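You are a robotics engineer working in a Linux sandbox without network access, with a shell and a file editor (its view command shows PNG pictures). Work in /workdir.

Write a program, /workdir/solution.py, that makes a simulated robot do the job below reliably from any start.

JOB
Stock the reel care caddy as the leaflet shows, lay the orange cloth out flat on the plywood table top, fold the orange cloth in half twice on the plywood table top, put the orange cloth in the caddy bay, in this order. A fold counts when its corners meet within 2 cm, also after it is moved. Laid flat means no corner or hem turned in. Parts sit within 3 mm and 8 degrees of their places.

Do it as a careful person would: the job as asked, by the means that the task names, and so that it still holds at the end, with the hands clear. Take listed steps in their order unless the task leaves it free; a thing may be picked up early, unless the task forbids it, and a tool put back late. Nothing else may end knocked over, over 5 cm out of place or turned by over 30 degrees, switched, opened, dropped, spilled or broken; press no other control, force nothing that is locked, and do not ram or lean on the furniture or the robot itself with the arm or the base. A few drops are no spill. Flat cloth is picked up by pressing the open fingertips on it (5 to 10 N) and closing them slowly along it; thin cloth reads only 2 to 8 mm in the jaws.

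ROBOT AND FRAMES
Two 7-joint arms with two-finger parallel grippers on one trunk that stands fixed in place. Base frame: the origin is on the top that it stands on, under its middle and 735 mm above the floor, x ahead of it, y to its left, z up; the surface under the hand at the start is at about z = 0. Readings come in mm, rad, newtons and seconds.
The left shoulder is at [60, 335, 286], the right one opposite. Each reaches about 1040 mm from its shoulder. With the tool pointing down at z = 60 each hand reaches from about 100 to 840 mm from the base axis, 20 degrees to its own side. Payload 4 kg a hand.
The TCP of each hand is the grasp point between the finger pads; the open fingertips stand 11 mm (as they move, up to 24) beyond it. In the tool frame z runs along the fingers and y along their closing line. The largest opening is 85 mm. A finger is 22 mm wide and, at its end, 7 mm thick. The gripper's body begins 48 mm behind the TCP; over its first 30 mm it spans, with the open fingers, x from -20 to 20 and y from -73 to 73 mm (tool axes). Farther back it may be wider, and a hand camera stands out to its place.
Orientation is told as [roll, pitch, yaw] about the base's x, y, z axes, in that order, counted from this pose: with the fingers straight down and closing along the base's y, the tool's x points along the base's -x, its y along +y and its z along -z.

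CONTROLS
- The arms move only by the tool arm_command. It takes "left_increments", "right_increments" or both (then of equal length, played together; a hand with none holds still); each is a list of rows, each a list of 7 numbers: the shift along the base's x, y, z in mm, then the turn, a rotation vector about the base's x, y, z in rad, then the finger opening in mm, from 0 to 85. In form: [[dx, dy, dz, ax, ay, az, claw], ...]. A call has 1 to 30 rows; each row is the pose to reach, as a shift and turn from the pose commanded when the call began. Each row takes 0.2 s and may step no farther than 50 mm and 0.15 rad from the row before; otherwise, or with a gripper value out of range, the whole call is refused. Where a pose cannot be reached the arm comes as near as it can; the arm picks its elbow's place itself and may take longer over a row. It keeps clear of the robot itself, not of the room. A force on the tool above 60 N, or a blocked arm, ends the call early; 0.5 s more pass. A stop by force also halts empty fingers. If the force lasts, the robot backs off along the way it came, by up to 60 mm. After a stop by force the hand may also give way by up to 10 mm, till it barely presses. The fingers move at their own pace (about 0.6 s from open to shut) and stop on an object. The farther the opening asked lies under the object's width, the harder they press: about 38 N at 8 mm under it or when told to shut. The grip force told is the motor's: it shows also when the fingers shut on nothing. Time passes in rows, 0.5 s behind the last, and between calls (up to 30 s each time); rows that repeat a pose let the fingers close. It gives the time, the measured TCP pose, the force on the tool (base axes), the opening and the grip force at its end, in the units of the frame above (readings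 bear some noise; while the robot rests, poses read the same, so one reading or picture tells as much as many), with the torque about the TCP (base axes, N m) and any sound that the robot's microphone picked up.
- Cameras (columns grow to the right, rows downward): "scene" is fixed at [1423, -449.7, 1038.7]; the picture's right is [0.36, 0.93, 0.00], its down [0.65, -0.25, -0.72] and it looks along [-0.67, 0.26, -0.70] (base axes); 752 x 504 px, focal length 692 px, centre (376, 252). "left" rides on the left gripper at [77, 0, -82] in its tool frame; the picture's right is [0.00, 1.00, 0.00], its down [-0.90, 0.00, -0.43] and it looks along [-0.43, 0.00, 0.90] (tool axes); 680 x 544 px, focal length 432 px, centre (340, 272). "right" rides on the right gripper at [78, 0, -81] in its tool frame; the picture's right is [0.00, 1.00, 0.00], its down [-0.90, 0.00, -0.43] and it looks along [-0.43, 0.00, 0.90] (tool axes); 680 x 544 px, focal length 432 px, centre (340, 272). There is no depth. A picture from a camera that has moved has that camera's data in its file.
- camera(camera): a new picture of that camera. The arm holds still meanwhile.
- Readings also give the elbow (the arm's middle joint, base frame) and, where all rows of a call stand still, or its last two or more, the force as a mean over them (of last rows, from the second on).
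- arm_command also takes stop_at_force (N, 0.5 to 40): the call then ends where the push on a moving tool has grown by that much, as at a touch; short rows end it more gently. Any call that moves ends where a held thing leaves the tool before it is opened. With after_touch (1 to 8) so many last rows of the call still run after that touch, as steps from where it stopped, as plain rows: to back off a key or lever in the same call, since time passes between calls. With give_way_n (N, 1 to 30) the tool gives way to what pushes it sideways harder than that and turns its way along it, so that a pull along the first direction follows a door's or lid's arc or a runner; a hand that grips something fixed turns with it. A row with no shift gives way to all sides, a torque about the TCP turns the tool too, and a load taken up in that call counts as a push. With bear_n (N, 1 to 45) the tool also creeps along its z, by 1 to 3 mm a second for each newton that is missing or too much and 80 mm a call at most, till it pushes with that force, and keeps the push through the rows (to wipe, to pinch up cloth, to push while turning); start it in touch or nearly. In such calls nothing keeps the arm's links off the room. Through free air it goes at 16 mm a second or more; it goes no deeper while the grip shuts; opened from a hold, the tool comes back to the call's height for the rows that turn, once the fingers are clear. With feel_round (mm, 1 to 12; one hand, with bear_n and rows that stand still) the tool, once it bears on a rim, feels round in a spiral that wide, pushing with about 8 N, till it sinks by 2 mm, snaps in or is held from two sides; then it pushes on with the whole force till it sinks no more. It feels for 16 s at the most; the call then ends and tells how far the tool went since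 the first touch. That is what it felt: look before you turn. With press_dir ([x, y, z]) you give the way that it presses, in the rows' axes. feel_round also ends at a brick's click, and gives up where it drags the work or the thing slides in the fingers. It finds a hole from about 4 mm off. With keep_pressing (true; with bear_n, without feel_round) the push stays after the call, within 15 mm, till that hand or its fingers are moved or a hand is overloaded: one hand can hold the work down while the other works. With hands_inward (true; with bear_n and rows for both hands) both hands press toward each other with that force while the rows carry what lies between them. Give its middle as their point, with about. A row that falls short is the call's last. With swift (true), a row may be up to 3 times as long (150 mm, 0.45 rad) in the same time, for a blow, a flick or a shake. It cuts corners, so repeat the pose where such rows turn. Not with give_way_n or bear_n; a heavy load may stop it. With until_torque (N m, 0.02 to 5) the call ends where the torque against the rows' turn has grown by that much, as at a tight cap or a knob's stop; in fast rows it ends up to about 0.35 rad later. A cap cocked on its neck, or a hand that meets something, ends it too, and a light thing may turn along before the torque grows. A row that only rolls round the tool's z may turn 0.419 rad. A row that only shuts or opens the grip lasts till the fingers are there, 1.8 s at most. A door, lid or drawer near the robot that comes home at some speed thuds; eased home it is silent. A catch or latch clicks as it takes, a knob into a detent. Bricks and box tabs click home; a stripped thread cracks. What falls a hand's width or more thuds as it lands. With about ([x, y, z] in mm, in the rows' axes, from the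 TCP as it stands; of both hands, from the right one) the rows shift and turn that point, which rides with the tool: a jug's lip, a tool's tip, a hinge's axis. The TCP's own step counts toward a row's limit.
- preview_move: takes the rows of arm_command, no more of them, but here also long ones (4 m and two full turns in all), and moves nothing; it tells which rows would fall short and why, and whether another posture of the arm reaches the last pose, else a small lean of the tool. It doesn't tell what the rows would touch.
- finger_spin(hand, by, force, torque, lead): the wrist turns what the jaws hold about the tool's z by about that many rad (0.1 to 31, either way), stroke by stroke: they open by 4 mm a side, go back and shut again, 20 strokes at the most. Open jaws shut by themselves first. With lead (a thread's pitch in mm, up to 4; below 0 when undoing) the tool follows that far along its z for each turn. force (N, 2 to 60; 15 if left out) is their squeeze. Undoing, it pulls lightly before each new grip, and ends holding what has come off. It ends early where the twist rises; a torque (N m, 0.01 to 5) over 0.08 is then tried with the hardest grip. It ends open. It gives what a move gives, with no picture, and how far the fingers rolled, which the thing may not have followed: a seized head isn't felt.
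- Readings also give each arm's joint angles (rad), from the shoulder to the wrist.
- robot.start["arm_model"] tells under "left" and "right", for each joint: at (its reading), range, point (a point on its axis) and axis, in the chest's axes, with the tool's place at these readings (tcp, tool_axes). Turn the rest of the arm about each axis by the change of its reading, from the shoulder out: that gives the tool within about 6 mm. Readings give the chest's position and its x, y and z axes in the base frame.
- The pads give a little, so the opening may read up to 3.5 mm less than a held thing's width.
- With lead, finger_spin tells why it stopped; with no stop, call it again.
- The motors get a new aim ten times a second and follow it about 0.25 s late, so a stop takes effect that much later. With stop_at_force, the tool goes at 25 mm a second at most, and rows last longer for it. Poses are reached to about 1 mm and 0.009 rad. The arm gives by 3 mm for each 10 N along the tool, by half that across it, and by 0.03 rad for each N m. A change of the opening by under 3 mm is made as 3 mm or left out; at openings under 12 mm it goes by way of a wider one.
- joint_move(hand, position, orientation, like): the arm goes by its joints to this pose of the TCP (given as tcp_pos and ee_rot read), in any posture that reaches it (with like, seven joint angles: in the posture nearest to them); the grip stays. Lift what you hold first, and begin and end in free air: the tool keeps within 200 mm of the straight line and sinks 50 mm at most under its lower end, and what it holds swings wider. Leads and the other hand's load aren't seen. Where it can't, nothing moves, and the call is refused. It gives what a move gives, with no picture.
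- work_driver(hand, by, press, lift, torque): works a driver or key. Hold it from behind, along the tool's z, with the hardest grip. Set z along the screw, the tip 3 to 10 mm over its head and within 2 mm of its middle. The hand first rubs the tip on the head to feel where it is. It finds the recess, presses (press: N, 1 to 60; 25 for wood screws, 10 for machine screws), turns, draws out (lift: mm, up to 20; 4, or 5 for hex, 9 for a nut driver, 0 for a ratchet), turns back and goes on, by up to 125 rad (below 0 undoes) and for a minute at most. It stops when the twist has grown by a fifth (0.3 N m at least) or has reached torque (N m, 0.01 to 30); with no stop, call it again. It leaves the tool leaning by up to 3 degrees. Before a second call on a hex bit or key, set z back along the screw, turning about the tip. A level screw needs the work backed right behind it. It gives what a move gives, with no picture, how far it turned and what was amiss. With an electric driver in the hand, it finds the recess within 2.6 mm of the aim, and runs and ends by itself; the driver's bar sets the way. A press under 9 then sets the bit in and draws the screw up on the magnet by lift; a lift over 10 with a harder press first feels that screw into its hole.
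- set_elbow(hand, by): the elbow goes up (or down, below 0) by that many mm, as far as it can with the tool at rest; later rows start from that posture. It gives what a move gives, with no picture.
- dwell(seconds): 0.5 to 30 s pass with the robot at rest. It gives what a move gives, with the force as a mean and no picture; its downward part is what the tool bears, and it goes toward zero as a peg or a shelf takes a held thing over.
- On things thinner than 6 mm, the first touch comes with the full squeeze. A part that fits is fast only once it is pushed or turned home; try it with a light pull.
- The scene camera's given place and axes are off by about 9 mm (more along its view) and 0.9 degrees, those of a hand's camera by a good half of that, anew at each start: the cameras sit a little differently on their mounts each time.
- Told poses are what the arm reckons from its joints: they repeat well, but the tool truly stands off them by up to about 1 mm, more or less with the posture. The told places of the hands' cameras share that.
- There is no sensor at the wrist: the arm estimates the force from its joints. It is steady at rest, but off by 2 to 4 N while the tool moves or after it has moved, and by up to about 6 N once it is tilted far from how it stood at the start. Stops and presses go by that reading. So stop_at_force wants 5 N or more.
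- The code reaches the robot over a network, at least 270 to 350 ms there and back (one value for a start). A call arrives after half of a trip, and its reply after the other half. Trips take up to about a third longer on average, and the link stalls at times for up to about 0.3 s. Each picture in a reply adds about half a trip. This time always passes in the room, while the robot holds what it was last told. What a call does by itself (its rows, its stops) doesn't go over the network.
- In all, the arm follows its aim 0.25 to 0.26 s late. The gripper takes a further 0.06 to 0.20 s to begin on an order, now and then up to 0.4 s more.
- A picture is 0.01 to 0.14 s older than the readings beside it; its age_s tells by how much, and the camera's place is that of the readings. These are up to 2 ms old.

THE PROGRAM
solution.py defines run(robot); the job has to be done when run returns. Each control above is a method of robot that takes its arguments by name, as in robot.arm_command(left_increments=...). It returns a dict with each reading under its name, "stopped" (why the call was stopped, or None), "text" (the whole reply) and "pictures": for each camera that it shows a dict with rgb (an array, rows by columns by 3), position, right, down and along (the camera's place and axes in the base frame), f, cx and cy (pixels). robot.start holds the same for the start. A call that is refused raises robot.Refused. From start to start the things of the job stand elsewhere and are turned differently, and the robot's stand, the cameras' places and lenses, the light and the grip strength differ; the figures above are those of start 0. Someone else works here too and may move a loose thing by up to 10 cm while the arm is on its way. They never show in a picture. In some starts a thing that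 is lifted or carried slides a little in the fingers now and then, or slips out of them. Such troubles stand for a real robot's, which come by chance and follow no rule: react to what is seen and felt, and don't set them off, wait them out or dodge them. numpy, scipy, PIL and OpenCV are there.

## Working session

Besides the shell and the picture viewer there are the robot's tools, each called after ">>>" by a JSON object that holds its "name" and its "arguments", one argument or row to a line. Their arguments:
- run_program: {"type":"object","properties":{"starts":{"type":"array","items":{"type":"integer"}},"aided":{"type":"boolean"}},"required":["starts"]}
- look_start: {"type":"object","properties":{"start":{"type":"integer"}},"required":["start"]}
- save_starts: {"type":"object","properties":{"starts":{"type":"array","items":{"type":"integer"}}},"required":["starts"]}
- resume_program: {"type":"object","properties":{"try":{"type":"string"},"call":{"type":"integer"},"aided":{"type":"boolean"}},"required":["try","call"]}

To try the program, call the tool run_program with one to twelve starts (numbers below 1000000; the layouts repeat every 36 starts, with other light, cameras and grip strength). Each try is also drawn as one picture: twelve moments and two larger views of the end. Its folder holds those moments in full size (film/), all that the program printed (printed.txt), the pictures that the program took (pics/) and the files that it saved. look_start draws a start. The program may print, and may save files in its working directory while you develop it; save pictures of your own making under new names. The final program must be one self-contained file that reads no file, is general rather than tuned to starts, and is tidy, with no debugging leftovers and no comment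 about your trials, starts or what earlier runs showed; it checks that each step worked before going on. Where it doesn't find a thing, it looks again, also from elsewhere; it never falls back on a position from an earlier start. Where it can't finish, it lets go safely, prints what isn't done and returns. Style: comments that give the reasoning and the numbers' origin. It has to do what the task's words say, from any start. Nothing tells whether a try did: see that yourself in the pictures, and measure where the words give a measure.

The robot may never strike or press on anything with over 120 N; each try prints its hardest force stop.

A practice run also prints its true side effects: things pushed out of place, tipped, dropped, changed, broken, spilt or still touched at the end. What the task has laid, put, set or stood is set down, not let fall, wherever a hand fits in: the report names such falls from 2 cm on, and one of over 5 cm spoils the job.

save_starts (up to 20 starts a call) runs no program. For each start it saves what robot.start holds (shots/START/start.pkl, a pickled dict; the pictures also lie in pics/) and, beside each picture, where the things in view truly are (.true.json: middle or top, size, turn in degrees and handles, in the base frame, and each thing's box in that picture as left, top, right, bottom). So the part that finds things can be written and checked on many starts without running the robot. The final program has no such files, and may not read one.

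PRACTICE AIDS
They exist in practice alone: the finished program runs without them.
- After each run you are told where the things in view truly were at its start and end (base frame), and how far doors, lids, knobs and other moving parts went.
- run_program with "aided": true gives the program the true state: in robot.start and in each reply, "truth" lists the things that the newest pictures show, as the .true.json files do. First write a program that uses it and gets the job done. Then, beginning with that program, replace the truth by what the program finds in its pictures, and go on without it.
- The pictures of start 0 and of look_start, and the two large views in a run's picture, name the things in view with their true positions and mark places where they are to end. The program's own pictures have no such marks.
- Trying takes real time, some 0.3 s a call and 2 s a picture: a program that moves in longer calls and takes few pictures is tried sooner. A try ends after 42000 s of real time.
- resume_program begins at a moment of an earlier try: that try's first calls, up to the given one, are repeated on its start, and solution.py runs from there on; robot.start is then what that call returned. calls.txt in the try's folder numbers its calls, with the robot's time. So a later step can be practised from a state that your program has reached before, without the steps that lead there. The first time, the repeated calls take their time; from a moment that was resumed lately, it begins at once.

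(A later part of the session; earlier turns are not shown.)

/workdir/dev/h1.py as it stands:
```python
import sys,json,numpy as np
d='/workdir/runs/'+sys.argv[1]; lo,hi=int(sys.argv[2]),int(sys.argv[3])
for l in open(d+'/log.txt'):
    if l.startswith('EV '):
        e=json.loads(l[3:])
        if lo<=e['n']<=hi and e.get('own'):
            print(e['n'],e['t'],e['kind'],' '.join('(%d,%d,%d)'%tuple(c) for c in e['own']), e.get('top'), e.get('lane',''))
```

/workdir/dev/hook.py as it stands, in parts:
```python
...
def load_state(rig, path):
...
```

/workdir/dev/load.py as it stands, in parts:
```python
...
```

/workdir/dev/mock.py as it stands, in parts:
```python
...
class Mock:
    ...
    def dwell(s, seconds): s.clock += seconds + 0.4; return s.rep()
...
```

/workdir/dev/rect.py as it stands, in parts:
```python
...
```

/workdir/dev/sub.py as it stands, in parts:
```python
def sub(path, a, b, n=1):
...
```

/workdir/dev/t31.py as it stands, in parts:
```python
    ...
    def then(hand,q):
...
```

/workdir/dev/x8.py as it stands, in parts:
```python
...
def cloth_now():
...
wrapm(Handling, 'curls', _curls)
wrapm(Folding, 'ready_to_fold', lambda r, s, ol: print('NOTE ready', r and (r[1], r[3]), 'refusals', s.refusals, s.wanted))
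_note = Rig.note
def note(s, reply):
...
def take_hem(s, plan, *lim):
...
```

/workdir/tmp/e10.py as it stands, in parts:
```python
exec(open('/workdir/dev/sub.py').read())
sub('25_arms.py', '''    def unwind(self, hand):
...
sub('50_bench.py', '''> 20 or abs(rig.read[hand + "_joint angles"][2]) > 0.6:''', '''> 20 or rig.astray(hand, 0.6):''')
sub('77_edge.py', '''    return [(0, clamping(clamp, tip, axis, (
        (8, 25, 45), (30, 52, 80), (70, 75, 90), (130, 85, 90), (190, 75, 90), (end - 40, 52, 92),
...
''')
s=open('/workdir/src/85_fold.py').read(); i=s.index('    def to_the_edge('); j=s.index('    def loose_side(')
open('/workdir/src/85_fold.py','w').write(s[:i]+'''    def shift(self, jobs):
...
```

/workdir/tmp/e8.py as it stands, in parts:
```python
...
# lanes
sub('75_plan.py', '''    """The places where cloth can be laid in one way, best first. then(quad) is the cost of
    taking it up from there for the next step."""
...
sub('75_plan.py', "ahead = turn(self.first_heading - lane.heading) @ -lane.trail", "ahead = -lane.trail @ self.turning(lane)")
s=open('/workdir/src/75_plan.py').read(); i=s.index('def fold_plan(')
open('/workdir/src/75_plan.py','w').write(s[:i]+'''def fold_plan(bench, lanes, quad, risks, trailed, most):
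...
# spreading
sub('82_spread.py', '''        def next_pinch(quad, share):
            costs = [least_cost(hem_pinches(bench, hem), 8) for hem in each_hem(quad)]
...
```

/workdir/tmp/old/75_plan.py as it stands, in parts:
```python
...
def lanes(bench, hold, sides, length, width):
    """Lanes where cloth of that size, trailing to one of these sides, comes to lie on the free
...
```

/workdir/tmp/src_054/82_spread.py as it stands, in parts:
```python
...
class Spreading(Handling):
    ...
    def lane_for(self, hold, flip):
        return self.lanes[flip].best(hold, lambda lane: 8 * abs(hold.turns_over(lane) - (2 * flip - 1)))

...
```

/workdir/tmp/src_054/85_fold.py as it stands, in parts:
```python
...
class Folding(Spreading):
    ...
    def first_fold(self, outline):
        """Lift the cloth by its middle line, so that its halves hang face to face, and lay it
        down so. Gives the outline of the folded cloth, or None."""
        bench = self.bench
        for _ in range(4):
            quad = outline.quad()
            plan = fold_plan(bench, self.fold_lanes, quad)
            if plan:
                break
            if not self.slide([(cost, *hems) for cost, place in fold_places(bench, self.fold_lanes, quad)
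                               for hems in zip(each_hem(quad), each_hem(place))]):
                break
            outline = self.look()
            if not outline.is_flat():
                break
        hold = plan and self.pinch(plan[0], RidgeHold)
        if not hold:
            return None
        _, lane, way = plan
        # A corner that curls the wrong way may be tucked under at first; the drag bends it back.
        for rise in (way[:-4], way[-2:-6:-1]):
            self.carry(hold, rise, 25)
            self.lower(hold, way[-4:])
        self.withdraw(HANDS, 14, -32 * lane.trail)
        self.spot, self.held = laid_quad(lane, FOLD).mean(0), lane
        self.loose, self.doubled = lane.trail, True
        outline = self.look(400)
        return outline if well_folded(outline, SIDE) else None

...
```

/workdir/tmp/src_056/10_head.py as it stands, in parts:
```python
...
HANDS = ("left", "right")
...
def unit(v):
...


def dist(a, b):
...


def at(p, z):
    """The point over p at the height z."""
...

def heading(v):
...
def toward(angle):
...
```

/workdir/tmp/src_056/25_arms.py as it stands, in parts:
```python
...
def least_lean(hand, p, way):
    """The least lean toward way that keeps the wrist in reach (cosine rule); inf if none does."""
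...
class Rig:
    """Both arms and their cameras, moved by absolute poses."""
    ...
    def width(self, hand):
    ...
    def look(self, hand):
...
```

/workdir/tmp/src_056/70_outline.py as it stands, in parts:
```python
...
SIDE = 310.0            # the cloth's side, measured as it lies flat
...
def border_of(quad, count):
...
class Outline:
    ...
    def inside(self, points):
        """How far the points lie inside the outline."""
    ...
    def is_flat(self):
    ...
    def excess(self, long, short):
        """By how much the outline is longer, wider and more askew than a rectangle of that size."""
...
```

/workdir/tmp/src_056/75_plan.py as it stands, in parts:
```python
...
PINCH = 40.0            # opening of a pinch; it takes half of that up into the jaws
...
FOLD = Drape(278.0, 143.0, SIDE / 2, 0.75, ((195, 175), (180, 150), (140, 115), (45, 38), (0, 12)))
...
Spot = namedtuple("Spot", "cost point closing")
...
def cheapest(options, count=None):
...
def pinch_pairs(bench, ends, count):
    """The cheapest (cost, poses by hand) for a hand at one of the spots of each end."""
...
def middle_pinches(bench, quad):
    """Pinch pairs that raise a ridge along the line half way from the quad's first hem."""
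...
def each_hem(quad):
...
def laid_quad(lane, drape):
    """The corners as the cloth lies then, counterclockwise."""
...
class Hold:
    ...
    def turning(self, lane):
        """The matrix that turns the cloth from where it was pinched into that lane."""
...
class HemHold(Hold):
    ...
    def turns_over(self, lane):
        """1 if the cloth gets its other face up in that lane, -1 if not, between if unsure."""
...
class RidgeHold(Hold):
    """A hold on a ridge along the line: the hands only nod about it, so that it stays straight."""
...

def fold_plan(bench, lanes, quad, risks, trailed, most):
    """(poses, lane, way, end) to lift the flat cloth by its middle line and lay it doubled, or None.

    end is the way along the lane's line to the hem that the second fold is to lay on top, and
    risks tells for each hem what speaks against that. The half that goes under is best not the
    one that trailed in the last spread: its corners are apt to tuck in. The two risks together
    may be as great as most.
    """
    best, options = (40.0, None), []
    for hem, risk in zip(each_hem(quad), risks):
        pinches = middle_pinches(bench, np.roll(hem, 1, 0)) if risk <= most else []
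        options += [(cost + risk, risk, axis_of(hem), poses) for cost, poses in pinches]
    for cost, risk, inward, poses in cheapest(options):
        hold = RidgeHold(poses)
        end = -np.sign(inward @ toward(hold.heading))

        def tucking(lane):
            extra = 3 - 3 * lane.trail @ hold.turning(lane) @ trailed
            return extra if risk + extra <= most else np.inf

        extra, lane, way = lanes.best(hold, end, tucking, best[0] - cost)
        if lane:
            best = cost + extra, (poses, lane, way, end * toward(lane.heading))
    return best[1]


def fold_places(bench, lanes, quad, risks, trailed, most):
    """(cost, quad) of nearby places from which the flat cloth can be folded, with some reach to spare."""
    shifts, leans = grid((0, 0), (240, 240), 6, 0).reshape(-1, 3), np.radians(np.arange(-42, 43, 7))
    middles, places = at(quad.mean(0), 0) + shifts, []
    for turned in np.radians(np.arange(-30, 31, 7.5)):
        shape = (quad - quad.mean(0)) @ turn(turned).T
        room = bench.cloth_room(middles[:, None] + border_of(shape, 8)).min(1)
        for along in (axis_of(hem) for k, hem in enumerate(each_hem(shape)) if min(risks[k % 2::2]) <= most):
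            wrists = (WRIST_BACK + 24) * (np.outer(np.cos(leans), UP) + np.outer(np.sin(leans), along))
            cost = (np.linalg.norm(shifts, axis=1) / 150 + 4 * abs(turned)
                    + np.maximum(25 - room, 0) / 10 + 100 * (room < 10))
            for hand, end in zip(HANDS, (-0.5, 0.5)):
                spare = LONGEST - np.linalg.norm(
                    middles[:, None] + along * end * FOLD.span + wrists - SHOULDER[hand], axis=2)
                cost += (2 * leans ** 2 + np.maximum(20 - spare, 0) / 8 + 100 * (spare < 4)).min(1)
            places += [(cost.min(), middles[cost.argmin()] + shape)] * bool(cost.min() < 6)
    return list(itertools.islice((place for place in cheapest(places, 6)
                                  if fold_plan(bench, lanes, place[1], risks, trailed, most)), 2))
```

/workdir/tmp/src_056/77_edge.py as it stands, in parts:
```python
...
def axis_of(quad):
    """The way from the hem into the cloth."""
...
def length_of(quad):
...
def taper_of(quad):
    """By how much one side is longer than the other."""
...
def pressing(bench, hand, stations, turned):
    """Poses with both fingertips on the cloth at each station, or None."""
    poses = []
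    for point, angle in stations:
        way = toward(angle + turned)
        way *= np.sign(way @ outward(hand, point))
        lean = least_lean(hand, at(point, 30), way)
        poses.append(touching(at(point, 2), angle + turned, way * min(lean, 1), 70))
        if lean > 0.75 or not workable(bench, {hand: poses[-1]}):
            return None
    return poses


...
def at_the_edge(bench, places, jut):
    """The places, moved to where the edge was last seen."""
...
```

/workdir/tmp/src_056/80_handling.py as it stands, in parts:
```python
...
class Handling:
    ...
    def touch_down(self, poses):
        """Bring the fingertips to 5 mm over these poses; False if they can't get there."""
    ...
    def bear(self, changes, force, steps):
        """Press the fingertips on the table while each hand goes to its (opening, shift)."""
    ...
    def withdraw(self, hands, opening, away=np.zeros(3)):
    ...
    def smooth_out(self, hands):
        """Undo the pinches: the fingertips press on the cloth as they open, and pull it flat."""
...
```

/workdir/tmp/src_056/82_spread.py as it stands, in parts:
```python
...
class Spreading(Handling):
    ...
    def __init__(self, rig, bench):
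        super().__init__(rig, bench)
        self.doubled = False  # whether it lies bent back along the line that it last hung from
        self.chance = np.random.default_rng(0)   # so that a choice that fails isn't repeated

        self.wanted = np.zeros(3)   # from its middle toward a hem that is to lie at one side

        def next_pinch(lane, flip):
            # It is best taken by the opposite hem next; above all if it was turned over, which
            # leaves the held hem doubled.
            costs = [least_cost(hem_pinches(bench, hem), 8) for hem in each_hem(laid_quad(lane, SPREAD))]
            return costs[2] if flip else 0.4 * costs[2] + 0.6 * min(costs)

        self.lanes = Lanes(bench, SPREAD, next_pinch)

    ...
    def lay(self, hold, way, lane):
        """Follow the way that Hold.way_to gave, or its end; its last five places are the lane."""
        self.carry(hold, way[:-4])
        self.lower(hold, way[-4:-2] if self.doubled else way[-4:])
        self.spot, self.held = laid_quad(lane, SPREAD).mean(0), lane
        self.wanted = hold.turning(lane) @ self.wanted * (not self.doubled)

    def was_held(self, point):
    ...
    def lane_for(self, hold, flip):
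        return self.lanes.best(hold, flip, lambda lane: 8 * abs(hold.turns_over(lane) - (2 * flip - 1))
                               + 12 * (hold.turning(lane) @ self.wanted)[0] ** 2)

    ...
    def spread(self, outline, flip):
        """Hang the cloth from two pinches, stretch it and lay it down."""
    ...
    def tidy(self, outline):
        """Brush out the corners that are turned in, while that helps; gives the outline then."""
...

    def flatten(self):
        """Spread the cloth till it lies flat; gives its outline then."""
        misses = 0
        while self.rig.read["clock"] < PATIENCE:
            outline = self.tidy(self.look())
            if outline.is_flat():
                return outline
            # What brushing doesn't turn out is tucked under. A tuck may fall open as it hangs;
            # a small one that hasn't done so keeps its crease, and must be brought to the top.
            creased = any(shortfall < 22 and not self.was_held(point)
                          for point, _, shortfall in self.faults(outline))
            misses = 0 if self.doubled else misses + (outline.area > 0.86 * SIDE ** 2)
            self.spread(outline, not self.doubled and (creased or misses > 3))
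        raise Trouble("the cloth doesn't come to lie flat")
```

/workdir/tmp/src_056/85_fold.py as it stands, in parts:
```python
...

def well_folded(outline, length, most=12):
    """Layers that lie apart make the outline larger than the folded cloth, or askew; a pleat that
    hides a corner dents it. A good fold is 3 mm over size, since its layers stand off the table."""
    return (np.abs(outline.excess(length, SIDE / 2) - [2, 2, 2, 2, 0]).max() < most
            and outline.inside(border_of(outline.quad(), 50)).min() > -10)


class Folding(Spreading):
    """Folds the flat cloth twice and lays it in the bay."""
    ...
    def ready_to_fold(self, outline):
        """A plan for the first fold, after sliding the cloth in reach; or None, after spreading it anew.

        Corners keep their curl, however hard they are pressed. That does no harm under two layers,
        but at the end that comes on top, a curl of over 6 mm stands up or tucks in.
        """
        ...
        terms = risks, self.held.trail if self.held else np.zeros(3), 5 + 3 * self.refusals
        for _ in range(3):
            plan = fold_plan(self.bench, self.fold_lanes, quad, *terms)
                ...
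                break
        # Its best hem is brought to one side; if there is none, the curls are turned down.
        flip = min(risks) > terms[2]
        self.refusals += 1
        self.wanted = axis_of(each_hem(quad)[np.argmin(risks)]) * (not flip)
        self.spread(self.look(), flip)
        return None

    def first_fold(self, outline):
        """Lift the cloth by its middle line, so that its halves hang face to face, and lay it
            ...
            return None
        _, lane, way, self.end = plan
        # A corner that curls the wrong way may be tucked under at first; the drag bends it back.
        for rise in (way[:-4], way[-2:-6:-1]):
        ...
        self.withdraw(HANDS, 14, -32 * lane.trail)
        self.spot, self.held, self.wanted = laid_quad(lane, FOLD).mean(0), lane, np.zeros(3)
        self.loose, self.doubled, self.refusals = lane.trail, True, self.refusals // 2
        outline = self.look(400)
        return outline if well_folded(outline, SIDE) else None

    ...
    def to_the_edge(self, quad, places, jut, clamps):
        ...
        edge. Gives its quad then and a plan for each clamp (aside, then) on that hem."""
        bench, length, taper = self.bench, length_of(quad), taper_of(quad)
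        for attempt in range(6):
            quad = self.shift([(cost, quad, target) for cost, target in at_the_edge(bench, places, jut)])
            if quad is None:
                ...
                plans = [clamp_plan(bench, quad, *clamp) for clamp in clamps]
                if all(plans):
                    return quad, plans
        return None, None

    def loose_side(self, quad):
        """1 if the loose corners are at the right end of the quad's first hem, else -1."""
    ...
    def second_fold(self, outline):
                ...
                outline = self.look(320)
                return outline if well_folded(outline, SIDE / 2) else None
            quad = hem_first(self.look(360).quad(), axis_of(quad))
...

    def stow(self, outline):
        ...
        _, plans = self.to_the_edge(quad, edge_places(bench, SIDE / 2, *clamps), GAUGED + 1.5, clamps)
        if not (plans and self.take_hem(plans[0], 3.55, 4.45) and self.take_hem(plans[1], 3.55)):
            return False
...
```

```bash
cd /workdir && grep -A30 "^Traceback" runs/05[1-9]*/log.txt | grep -E "(Error|Trouble)[:(]" | cut -c1-200; for f in runs/05[1238]*/log.txt; do echo -n "$(grep -c 'STOP: .*force' $f)/$(grep -c REFUSED $f) "; done; echo; grep -h "STOP:" runs/05[38]*/log.txt | grep -v stop_at_force | sed 's/.*STOP: //' | cut -c1-60 | sed 's/[0-9.]\+/N/g' | sort | uniq -c; cat dev/x10.py dev/build.sh; cat src/10_head.py | head -50
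```

```text
runs/051_start0/log.txt-    raise Trouble("not in the caddy's holes: " + ", ".join(left))
runs/051_start0/log.txt-<run_path>.Trouble: not in the caddy's holes: wax stick
22/0 20/0 26/0 21/0 14/0 17/0 26/0 28/0 36/0 31/1 22/1 22/0 26/0 28/0 23/0 26/0 36/0 32/0 26/0 34/0 41/0 13/0 32/0 28/0 12/0 23/0 25/0 26/0 12/0 20/0 19/0 15/0 20/0 40/0 27/0 27/0 19/0 30/0 26/0 25/0 30/2 21/0 26/0 21/0 21/0 21/0 15/0 24/0 
      1 stopped in row N (left hand): it sank and bears again, or is
      1 stopped in row N (left hand): the held thing left the tool; 
     15 stopped in row N (right hand): it sank and bears again, or i
      1 stopped in row N (right hand): the held thing left the tool
      2 stopped in row N (right hand): the held thing left the tool;

def dev_run(robot):
    rig = Rig(robot); bench = load_state(rig, '/workdir/runs/053_start18/state_end.pkl'); rig.note(robot.dwell(seconds=0.5))
    F = Folding(rig, bench); F.spot = np.array([780., -70, 0]); done = F.look()
    for step in (F.first_fold, F.second_fold, F.stow):
        done = step(done)
        if not done: break
    ev('done')
#!/bin/bash
# build.sh [dev experiment file]: without 'final', the dev harness is appended
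cd /workdir
if [ "$1" == final ]; then cat src/*.py > solution.py; else cat src/*.py dev/hook.py $@ > solution.py; fi
python3 -c "import solution" && rm -rf __pycache__ && wc -l solution.py
"""Stock the reel care caddy, spread the orange cloth, fold it twice and lay it in the bay.

Lengths are in mm and angles in rad unless a name says degrees. Caddy coordinates are
(u, v, z): from the caddy's middle, u along the rack toward its smallest hole, v toward
the rack and the leaflet behind it, z up from the table.
"""
import contextlib
import functools
import itertools
from collections import namedtuple

import cv2
import numpy as np
from scipy.ndimage import (binary_fill_holes, distance_transform_edt, gaussian_filter1d,
                           map_coordinates, maximum_filter1d)
from scipy.optimize import least_squares, minimize
from scipy.spatial.transform import Rotation as Rot

UP = np.array([0.0, 0.0, 1.0])
HANDS = ("left", "right")


class Trouble(Exception):
    """A step can't be finished; the text says what is missing."""


def unit(v):
    v = np.asarray(v, float)
    return v / np.maximum(np.linalg.norm(v, axis=-1, keepdims=True), 1e-9)


def dist(a, b):
    return float(np.linalg.norm(np.asarray(a, float) - np.asarray(b, float)))


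def at(p, z):
    """The point over p at the height z."""
    return np.array([p[0], p[1], z], float)


def heading(v):
    return float(np.arctan2(v[1], v[0]))


def toward(angle):
    return np.array([np.cos(angle), np.sin(angle), 0.0])


def wrap(angle, period=2 * np.pi):
    return (angle + period / 2) % period - period / 2
```

```bash
cd /workdir && grep -h "sank and bears" runs/05[38]*/log.txt | cut -c1-100 | sed 's/  #[0-9]* [0-9]*s\/[0-9]*r//' | cut -c1-75 | awk '{print $1,$2,$3,$4,$5,$6,$7,$8}' | sort | uniq -c; grep -h "sank and bears" runs/058*/log.txt | head -2 | cut -c1-330
cat > tmp/e.py <<'E'
exec(open('/workdir/dev/sub.py').read())
sub('77_edge.py','least_lean(hand, at(point, 30), way)','least_lean(hand, at(point, 12), way)')
s=open('/workdir/src/75_plan.py').read()
a=s.index('def fold_plan('); b=s.index('def fold_places(')
s=s[:a]+'''def fold_plan(bench, lanes, quad, risks, trailed, most):
    """(poses, lane, way, end) to lift the flat cloth by its middle line and lay it doubled, or None.

    end is the way along the lane's line to the hem that the second fold is to lay on top. risks
    tells for each hem what speaks against that, if its first or its second corner lies uppermost
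    then; it may be as great as most. The half that goes under is best not the one that trailed
    in the last spread, since that hem is apt to tuck in.
    """
    best, options = (40.0, None), []
    for hem, pair in zip(each_hem(quad), risks):
        pinches = middle_pinches(bench, np.roll(hem, 1, 0)) if min(pair) <= most else []
        options += [(cost + min(pair), pair, hem, poses) for cost, poses in pinches]
    for cost, pair, hem, poses in cheapest(options):
        hold = RidgeHold(poses)
        end = -np.sign(axis_of(hem) @ toward(hold.heading))

        def tucking(lane):
            upper = lane.trail @ hold.turning(lane)   # toward the half that comes on top first
            risk = pair[int(upper @ (hem[1] - hem[0]) < 0)]
            return risk - min(pair) + 1.5 * (1 - upper @ trailed) if risk <= most else np.inf

        extra, lane, way = lanes.best(hold, end, tucking, best[0] - cost)
        if lane:
            best = cost + extra, (poses, lane, way, end * toward(lane.heading))
    return best[1]


'''+s[b:]
open('/workdir/src/75_plan.py','w').write(s)
sub('75_plan.py','if min(risks[k % 2::2]) <= most):','if np.min(risks[k % 2::2]) <= most):')
sub('82_spread.py','''        self.wanted = np.zeros(3)   # from its middle toward a hem that is to lie at one side

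''','')
sub('82_spread.py','''        self.wanted = hold.turning(lane) @ self.wanted * (not self.doubled)
''','')
sub('82_spread.py','''lambda lane: 8 * abs(hold.turns_over(lane) - (2 * flip - 1))
                               + 12 * (hold.turning(lane) @ self.wanted)[0] ** 2)''','''lambda lane: 8 * abs(hold.turns_over(lane) - (2 * flip - 1)))''')
sub('82_spread.py','''    def flatten(self):''','''    def square_up(self, outline):
        """Cloth stays askew as it was laid, and its halves would lie apart by as much when it is
        folded. So pull its shorter diagonal out; gives the outline then."""
        quad = min(each_hem(outline.quad()), key=lambda rolled: dist(*rolled[::2]))
        along, lack = unit(quad[2] - quad[0]), (dist(*quad[1::2]) - dist(*quad[::2])) / 2
        ends = [[Spot(0, at(corner, 0) + way * 48, closing) for closing in heading(along) + np.arange(4) * np.pi / 4]
                for corner, way in ((quad[0], along), (quad[2], -along))]
        pairs = pinch_pairs(self.bench, ends, 1) if lack > 4 else []
        if not (pairs and self.touch_down(pairs[0][1])):
            return outline
        # The first 4 mm go into the arm's give.
        self.bear({hand: (PINCH, along * np.sign(along @ (pose[:3] - outline.centre)) * (lack / 2 + 4))
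                   for hand, pose in pairs[0][1].items()}, 5, 4)
        self.withdraw(HANDS, PINCH)
        return self.look()

    def flatten(self):''')
sub('82_spread.py','''            outline = self.tidy(self.look())
            if outline.is_flat():
''','''            outline = self.tidy(self.look())
            if outline.is_flat():
                outline = self.square_up(outline)
            if outline.is_flat():
''')
sub('85_fold.py','''def well_folded(outline, length, most=12):
    """Layers that lie apart make the outline larger than the folded cloth, or askew; a pleat that
    hides a corner dents it. A good fold is 3 mm over size, since its layers stand off the table."""
    return (np.abs(outline.excess(length, SIDE / 2) - [2, 2, 2, 2, 0]).max() < most
            and outline.inside(border_of(outline.quad(), 50)).min() > -10)
''','''def well_folded(outline, length, most):
    """Whether the outline is true to that much. Layers that lie apart make it larger than the
    folded cloth, or askew; a pleat that hides a corner dents it. A good fold is 2 mm over size,
    since its layers stand off the table."""
    return (np.abs(outline.excess(length, SIDE / 2) - [2, 2, 2, 2, 0]).max() < most
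            and outline.inside(border_of(outline.quad(), 50)).min() > 2 - most)
''')
s=open('/workdir/src/85_fold.py').read()
a=s.index('        Corners keep their curl'); b=s.index('        for _ in range(3):')
s=s[:a]+'''        Corners keep their curl, however hard they are pressed. That does no harm under two layers.
        But the uppermost corner stands up by it, and the one under that tucks in from 10 mm on.
        """
        quad, curls = outline.quad(), self.curls(outline.quad())
        risks = [[2.5 * max(top - 1, 0) + 1.5 * max(under - 4, 0) for top, under in (pair, pair[::-1])]
                 for pair in (np.roll(curls, k)[:2] for k in range(4))]
        terms = risks, self.held.trail if self.held else np.zeros(3), 9 + 3 * self.refusals
'''+s[b:]
open('/workdir/src/85_fold.py','w').write(s)
sub('85_fold.py','''        # Its best hem is brought to one side; if there is none, the curls are turned down.
        flip = min(risks) > terms[2]
        self.refusals += 1
        self.wanted = axis_of(each_hem(quad)[np.argmin(risks)]) * (not flip)
        self.spread(self.look(), flip)
''','''        self.refusals += 1
        self.spread(self.look(), np.min(risks) > terms[2])   # if no hem will do, curls are turned down
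''')
sub('85_fold.py','''        _, lane, way, self.end = plan
''','''        if self.refusals < 2 and not all(1.75 < self.rig.width(hand) < 2.8 for hand in HANDS):
            self.refusals += 1   # more or less than two layers: it would hang with a pleat
            self.smooth_out(HANDS)
            return None
        _, lane, way, self.end = plan
''')
sub('85_fold.py','''self.spot, self.held, self.wanted = laid_quad(lane, FOLD).mean(0), lane, np.zeros(3)''','''self.spot, self.held = laid_quad(lane, FOLD).mean(0), lane''')
sub('85_fold.py','well_folded(outline, SIDE) else','well_folded(outline, SIDE, 13) else')
sub('85_fold.py','well_folded(outline, SIDE / 2) else','well_folded(outline, SIDE / 2, 18) else')
sub('85_fold.py','''        bench, length, taper = self.bench, length_of(quad), taper_of(quad)
''','''        bench, length, taper, aim = self.bench, length_of(quad), taper_of(quad), jut
''')
sub('85_fold.py','at_the_edge(bench, places, jut)])','at_the_edge(bench, places, aim)])')
sub('85_fold.py','''                if all(plans):
                    return quad, plans
''','''                if all(plans):
                    return quad, plans
            # A short slide is partly lost in the arm's give.
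            aim = jut + np.clip(jut - juts.mean(), -3, 3)
''')
sub('85_fold.py','self.take_hem(plans[0], 3.55, 4.45)','self.take_hem(plans[0], 3.65, 4.45)')
E
python3 tmp/e.py
cat > dev/x11.py <<'E'

def dev_run(robot):
    rig = Rig(robot); bench = load_state(rig, '/workdir/runs/053_start18/state_end.pkl'); rig.note(robot.dwell(seconds=0.5))
    F = Folding(rig, bench); F.spot = np.array([780., -70, 0]); ol = F.look()
    def show(ol):
        o = np.array(cloth_now()['own'])[:, :2]; q = ol.quad()[:, :2]; q = np.array([q[np.linalg.norm(q - c, axis=1).argmin()] for c in o])
        print('SHEAR', [round((dist(*x[::2]) - dist(*x[1::2])) / 1.414) for x in (o, q)], cloth_now(), rig.read['clock'])
    show(ol)
    class Fake:
        def __init__(s, ol, k):
            o = np.array(cloth_now()['own']); q = ol.quad(); j = np.linalg.norm(q - o[k], axis=1).argmin(); s.centre = ol.centre
            q = np.roll(q, -j, 0); d = unit(q[1] - q[3]); q[1] += d * 10; q[3] -= d * 10; s.q = q
        def quad(s): return s.q
    ol = F.square_up(Fake(ol, 0)); show(ol)
    ol = F.square_up(ol); show(ol)
    ol = F.square_up(Fake(ol, 1)); show(ol)
    F.curls = lambda quad: np.zeros(4)
    F.first_fold(ol)
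E
dev/build.sh dev/x8.py dev/x11.py; sed -i 's/, s.refusals, s.wanted))/, s.refusals))/' dev/x8.py; dev/build.sh dev/x8.py dev/x11.py
```

```text
      1 {'bear_n': 8, 'feel_round': 3} | l [ 419.9
      1 {'bear_n': 8, 'feel_round': 3} | r [ 436.2
      1 {'bear_n': 8, 'feel_round': 3} | r [503.3 105.3
      1 {'bear_n': 8, 'feel_round': 3} | r [503.8 105.6
      1 {'bear_n': 8, 'feel_round': 3} | r [504.3 104.4
      1 {'bear_n': 8, 'feel_round': 3} | r [504.3 105.5
      1 {'bear_n': 8, 'feel_round': 3} | r [505.3 103.4
      1 {'bear_n': 8, 'feel_round': 3} | r [535.5 105.7
      1 {'bear_n': 8, 'feel_round': 3} | r [560. 107.9
      1 {'bear_n': 8, 'feel_round': 3} | r [561.1 105.4
      1 {'bear_n': 8, 'feel_round': 3} | r [563.6 105.
      1 {'bear_n': 8, 'feel_round': 3} | r [564.2 103.5
      1 {'bear_n': 8, 'feel_round': 3} | r [564.2 104.4
      1 {'bear_n': 8, 'feel_round': 3} | r [564.9 101.8
      1 {'bear_n': 8, 'feel_round': 3} | r [565.2 104.2
      1 {'bear_n': 8, 'feel_round': 3} | r [565.3 104.4
  #107 250s/628r  {'bear_n': 8, 'feel_round': 3} | r [504.3 104.4  56.4] F[1 0 1] w20.7 g26 q3,5,6,7 [-0.2  0.2  1.1 -0.9] ez516 STOP: stopped in row 2 (right hand): it sank and bears again, or is held from two sides; the commanded pose is now t
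  #141 327s/827r  {'bear_n': 8, 'feel_round': 3} | r [564.2 103.5  55.8] F[0 0 2] w14.0 g26 q3,5,6,7 [-0.2  0.2  1.2 -0.8] ez478 STOP: stopped in row 2 (right hand): it sank and bears again, or is held from two sides; the commanded pose is now t
2892 solution.py
2892 solution.py
```

>>> {"name": "resume_program", "arguments": {
  "try": "053_start18",
  "call": 194,
  "aided": true
}}

```text
start 18: the program ran to its end; ended at 614 s after 58 calls; force stops 0; side effects: none; picture: runs/059_start18/film.png
truly, at the start (base frame, mm): grease jar middle [515.0, -77.0, 32.0], turned 42.0 degrees; polish jar middle [375.0, -77.0, 36.0], turned -42.0 degrees; cleaner bottle middle [445.0, -80.0, 52.0], turned 0.0 degrees; reel oil bottle middle [540.0, 8.0, 49.0], turned 57.0 degrees; swab tube middle [413.0, 6.0, 49.0], turned -19.0 degrees; wax stick middle [350.0, 3.0, 40.0], turned -57.0 degrees; graphite tube middle [477.0, 10.0, 46.0], turned 19.0 degrees; orange cloth middle [865.0, 12.0, 20.0], its own corners [[833.0, -79.0, 12.0], [878.0, -16.0, 1.0], [945.0, -4.0, 5.0], [744.0, 96.0, 1.0]], 30% lying open; plywood table top top [445.0, -2.0, 0.0], turned 0.0 degrees; caddy bay top [445.0, -28.0, 8.0], turned 0.0 degrees; caddy leaflet middle [410.0, 260.0, 133.0], turned 0.0 degrees; reel care caddy middle [445.0, -2.0, 14.0], turned 0.0 degrees
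truly, at the end (base frame, mm): grease jar middle [338.0, 105.0, 32.0], turned 42.0 degrees; polish jar middle [385.0, 106.0, 36.0], turned -42.0 degrees; cleaner bottle middle [429.0, 106.0, 52.0], turned -1.0 degrees; reel oil bottle middle [470.0, 106.0, 49.0], turned 57.0 degrees; swab tube middle [505.0, 106.0, 49.0], turned -16.0 degrees; wax stick middle [536.0, 106.0, 40.0], turned 27.0 degrees; graphite tube middle [564.0, 106.0, 46.0], turned 18.0 degrees; orange cloth middle [829.0, -95.0, 2.0], its own corners [[809.0, 79.0, 1.0], [971.0, -193.0, 1.0], [970.0, -194.0, 3.0], [815.0, 78.0, 2.0]], 52% lying open; plywood table top top [445.0, -2.0, 0.0], turned 0.0 degrees; caddy bay top [445.0, -28.0, 8.0], turned 0.0 degrees; caddy leaflet middle [409.0, 260.0, 133.0], turned 0.0 degrees
```

```bash
cd /workdir; grep -E "SHEAR|NOTE (pinch|ready)|Traceback|Error" runs/059_start18/log.txt | cut -c1-260; python3 dev/h1.py 059_start18 0 99
```

```text
SHEAR [11, 2] {'own': [[632.0, 91.0, 1.0], [618.0, -209.0, 21.0], [923.0, -240.0, 1.0], [945.0, 63.0, 1.0]], 'open': 0.98, 'top': 21.0} 462.3
SHEAR [17, 7] {'own': [[629.0, 91.0, 1.0], [623.0, -213.0, 21.0], [927.0, -242.0, 1.0], [944.0, 63.0, 1.0]], 'open': 0.98, 'top': 21.0} 480.5
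SHEAR [37, 37] {'own': [[585.0, 39.0, 1.0], [611.0, -240.0, 20.0], [890.0, -284.0, 1.0], [899.0, 25.0, 1.0]], 'open': 0.94, 'top': 28.0} 502.1
SHEAR [0, -9] {'own': [[596.0, 48.0, 1.0], [591.0, -257.0, 20.0], [898.0, -270.0, 1.0], [913.0, 41.0, 1.0]], 'open': 0.98, 'top': 20.0} 521.2
NOTE ready (Lane(middle=array([ 770., -130.,    0.]), heading=np.float64(-1.0471975511965976), trail=array([ 0.87,  0.5 , -0.  ])), array([ 0.5 , -0.87,  0.  ])) refusals 0
NOTE pinch True [2.7, 2.3] [[754.43, 31.1, 25.52, -1.52, 0.03, -0.49, 40.0], [740.49, -251.03, 22.92, 1.52, 0.0, 0.0, 40.0]]
3 462 look (632,91,1) (618,-209,21) (923,-240,1) (945,63,1) 21.0 
10 480 look (629,91,1) (623,-213,21) (927,-242,1) (944,63,1) 21.0 
19 502 look (585,39,1) (611,-240,20) (890,-284,1) (899,25,1) 28.0 
26 521 look (596,48,1) (591,-257,20) (898,-270,1) (913,41,1) 20.0 
39 560 landed (809,79,1) (971,-193,1) (971,-193,3) (814,78,2) 22.0 [770.0, -130.0, -1.0471975511965976]
48 580 landed (809,80,1) (971,-193,1) (970,-194,2) (814,78,2) 22.0 [770.0, -130.0, -1.0471975511965976]
58 613 look (809,79,1) (971,-193,1) (970,-194,3) (815,78,2) 14.0 
58 613 folded (809,79,1) (971,-193,1) (970,-194,3) (815,78,2) 14.0 
```

```bash
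cd /workdir && grep -E "^  #([4-9]|1[0-9]|2[0-6]) " runs/059_start18/log.txt | sed 's/q3,5,6,7 \[[^]]*\]//g' | cut -c1-250; python3 dev/rect.py 4 420 210 059_start18:3,10,19,26
```

```text
  #4 467s/22r   | l [664.4  52.4 142.9] F[-1 -1 -1] w40.6 g0  ez509 | r [ 884.3 -209.1  145.3] F[-2  0  0] w40.6 g0  ez462
  #5 469s/26r   | l [664.   53.2  44.9] F[ 0 -1 -2] w40.6 g0  ez473 | r [ 883.2 -209.1   47.5] F[-2  0  0] w40.6 g0  ez427
  #6 470s/32r   | l [664.1  53.7  27.8] F[-1  1  0] w40.6 g0  ez469 | r [ 884.3 -208.3   30.7] F[-2 -2  1] w41.0 g0  ez417
  #7 474s/56r  {'bear_n': 5, 'press_dir': [0, 0, -1]} | l [660.3  57.3  24.7] F[ 0 -2  5] w40.6 g1  ez473 | r [ 891.6 -214.5   25.3] F[-4 -2  5] w41.3 g2  ez408
  #8 477s/67r   | l [658.4  59.4 120.2] F[-2  0 -2] w40.6 g0  ez513 | r [ 889.8 -214.7  118.9] F[-2  1 -1] w40.6 g0  ez450
  #9 480s/76r   | l [499.6 400.6 450. ] F[-1 -1 -1] w85.0 g0  ez681 | r [ 662.5 -117.5  454.9] F[-1 -1  0] w85.0 g0  ez641
  #10 picture right
  #11 486s/87r   | l [896.   33.7 144.4] F[1 0 2] w40.2 g0  ez449 | r [ 652.7 -187.5  141.5] F[-2 -2  1] w39.8 g0  ez564
  #12 487s/91r   | l [897.   35.4  46.7] F[-2  0  0] w40.2 g0  ez398 | r [ 651.5 -187.1   45.3] F[-1 -2  1] w39.8 g0  ez525
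  #13 489s/96r   | l [896.7  35.   30.3] F[-2  0 -1] w40.2 g0  ez389 | r [ 651.2 -187.7   28.4] F[-3 -1  2] w39.8 g0  ez518
  #14 493s/117r  {'bear_n': 5, 'press_dir': [0, 0, -1]} | l [902.5  38.   26.5] F[-3  0  5] w40.2 g0  ez382 | r [ 647.5 -191.3   23.9] F[-1  0  6] w39.8 g0  ez520
  #15 495s/136r   | l [901.9  39.9 120. ] F[-1  1 -1] w40.2 g0  ez436 | r [ 646.3 -192.   122.9] F[-1 -1  0] w39.8 g0  ez563
  #16 500s/155r   | l [499.7 399.5 450.5] F[-1  0 -2] w85.0 g0  ez682 | r [ 663.7 -117.3  454.7] F[-2 -1  2] w84.6 g0  ez639
  #17 picture right
  #18 502s/162r   | l [500.3 400.1 449.7] F[ 0 -1 -1] w85.0 g0  ez681 | r [ 625.7 -155.   496.3] F[-1 -1 -1] w84.6 g0  ez657
  #19 picture right
  #20 507s/175r   | l [855.2  -8.3 145.3] F[ 0  1 -1] w40.6 g0  ez448 | r [ 640.5 -222.4  143. ] F[-2  0  0] w40.2 g0  ez579
  #21 509s/180r   | l [856.2  -8.   47.4] F[-1  1 -1] w40.6 g0  ez394 | r [ 640.5 -222.5   45. ] F[-2  0 -1] w40.2 g0  ez538
  #22 511s/189r   | l [855.2  -9.   30.6] F[-1  1  0] w40.6 g0  ez387 | r [ 640.4 -222.5   28.2] F[-1 -1  1] w40.2 g0  ez530
  #23 514s/209r  {'bear_n': 5, 'press_dir': [0, 0, -1]} | l [872.1   3.5  26.7] F[-4  0  5] w40.6 g1  ez371 | r [ 626.4 -236.2   24.1] F[1 2 5] w40.6 g0  ez540
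  #24 517s/221r   | l [871.2   6.4 119.6] F[-1  0  0] w40.6 g0  ez433 | r [ 624.5 -237.9  120.2] F[-2  0 -1] w40.2 g0  ez584
  #25 521s/231r   | l [499.8 400.  450.5] F[-1  0  0] w85.0 g0  ez681 | r [ 643.7 -149.3  457.3] F[-2  0  1] w84.6 g0  ez653
  #26 picture rightTraceback (most recent call last):
  File "/workdir/dev/rect.py", line 7, in <module>
    v,p,b=view_of(d,int(n)); t=[x for x in p['truth'] if x['name']=='orange cloth'][0]; o=np.array(t['own_corners']); c=t['centre']
          ~~~~~~~^^^^^^^^^^
  File "<string>", line 11, in view_of
  File "<string>", line 9, in state_of
FileNotFoundError: [Errno 2] No such file or directory: 'runs/059_start18/state.pkl'
```

View /workdir/tmp/v.jpg

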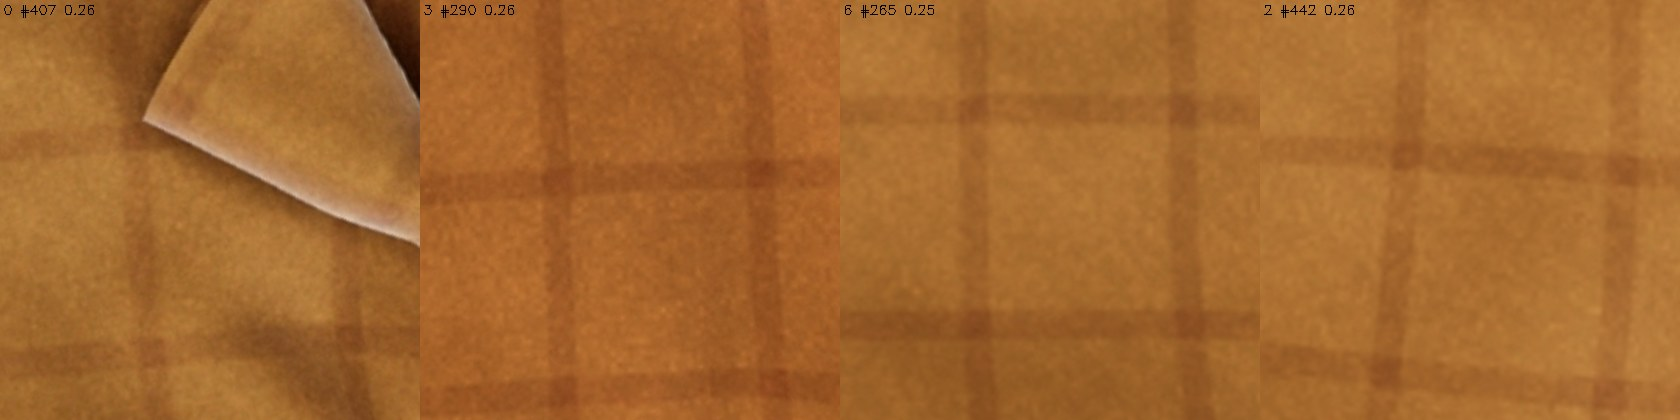

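```bash
cd /workdir && cp runs/053_start18/state_end.pkl runs/059_start18/state.pkl && python3 dev/rect.py 4 420 210 059_start18:3,10,19,26; cat runs/059_start18/printed.txt | head; ls runs/059_start18 | tr '\n' ' '
```

```text
c003.pkl c010.pkl c017.pkl c019.pkl c026.pkl c039.pkl c048.pkl c056.pkl c058.pkl calls.txt film film.png log.txt pics printed.txt solution.py state.pkl 
```

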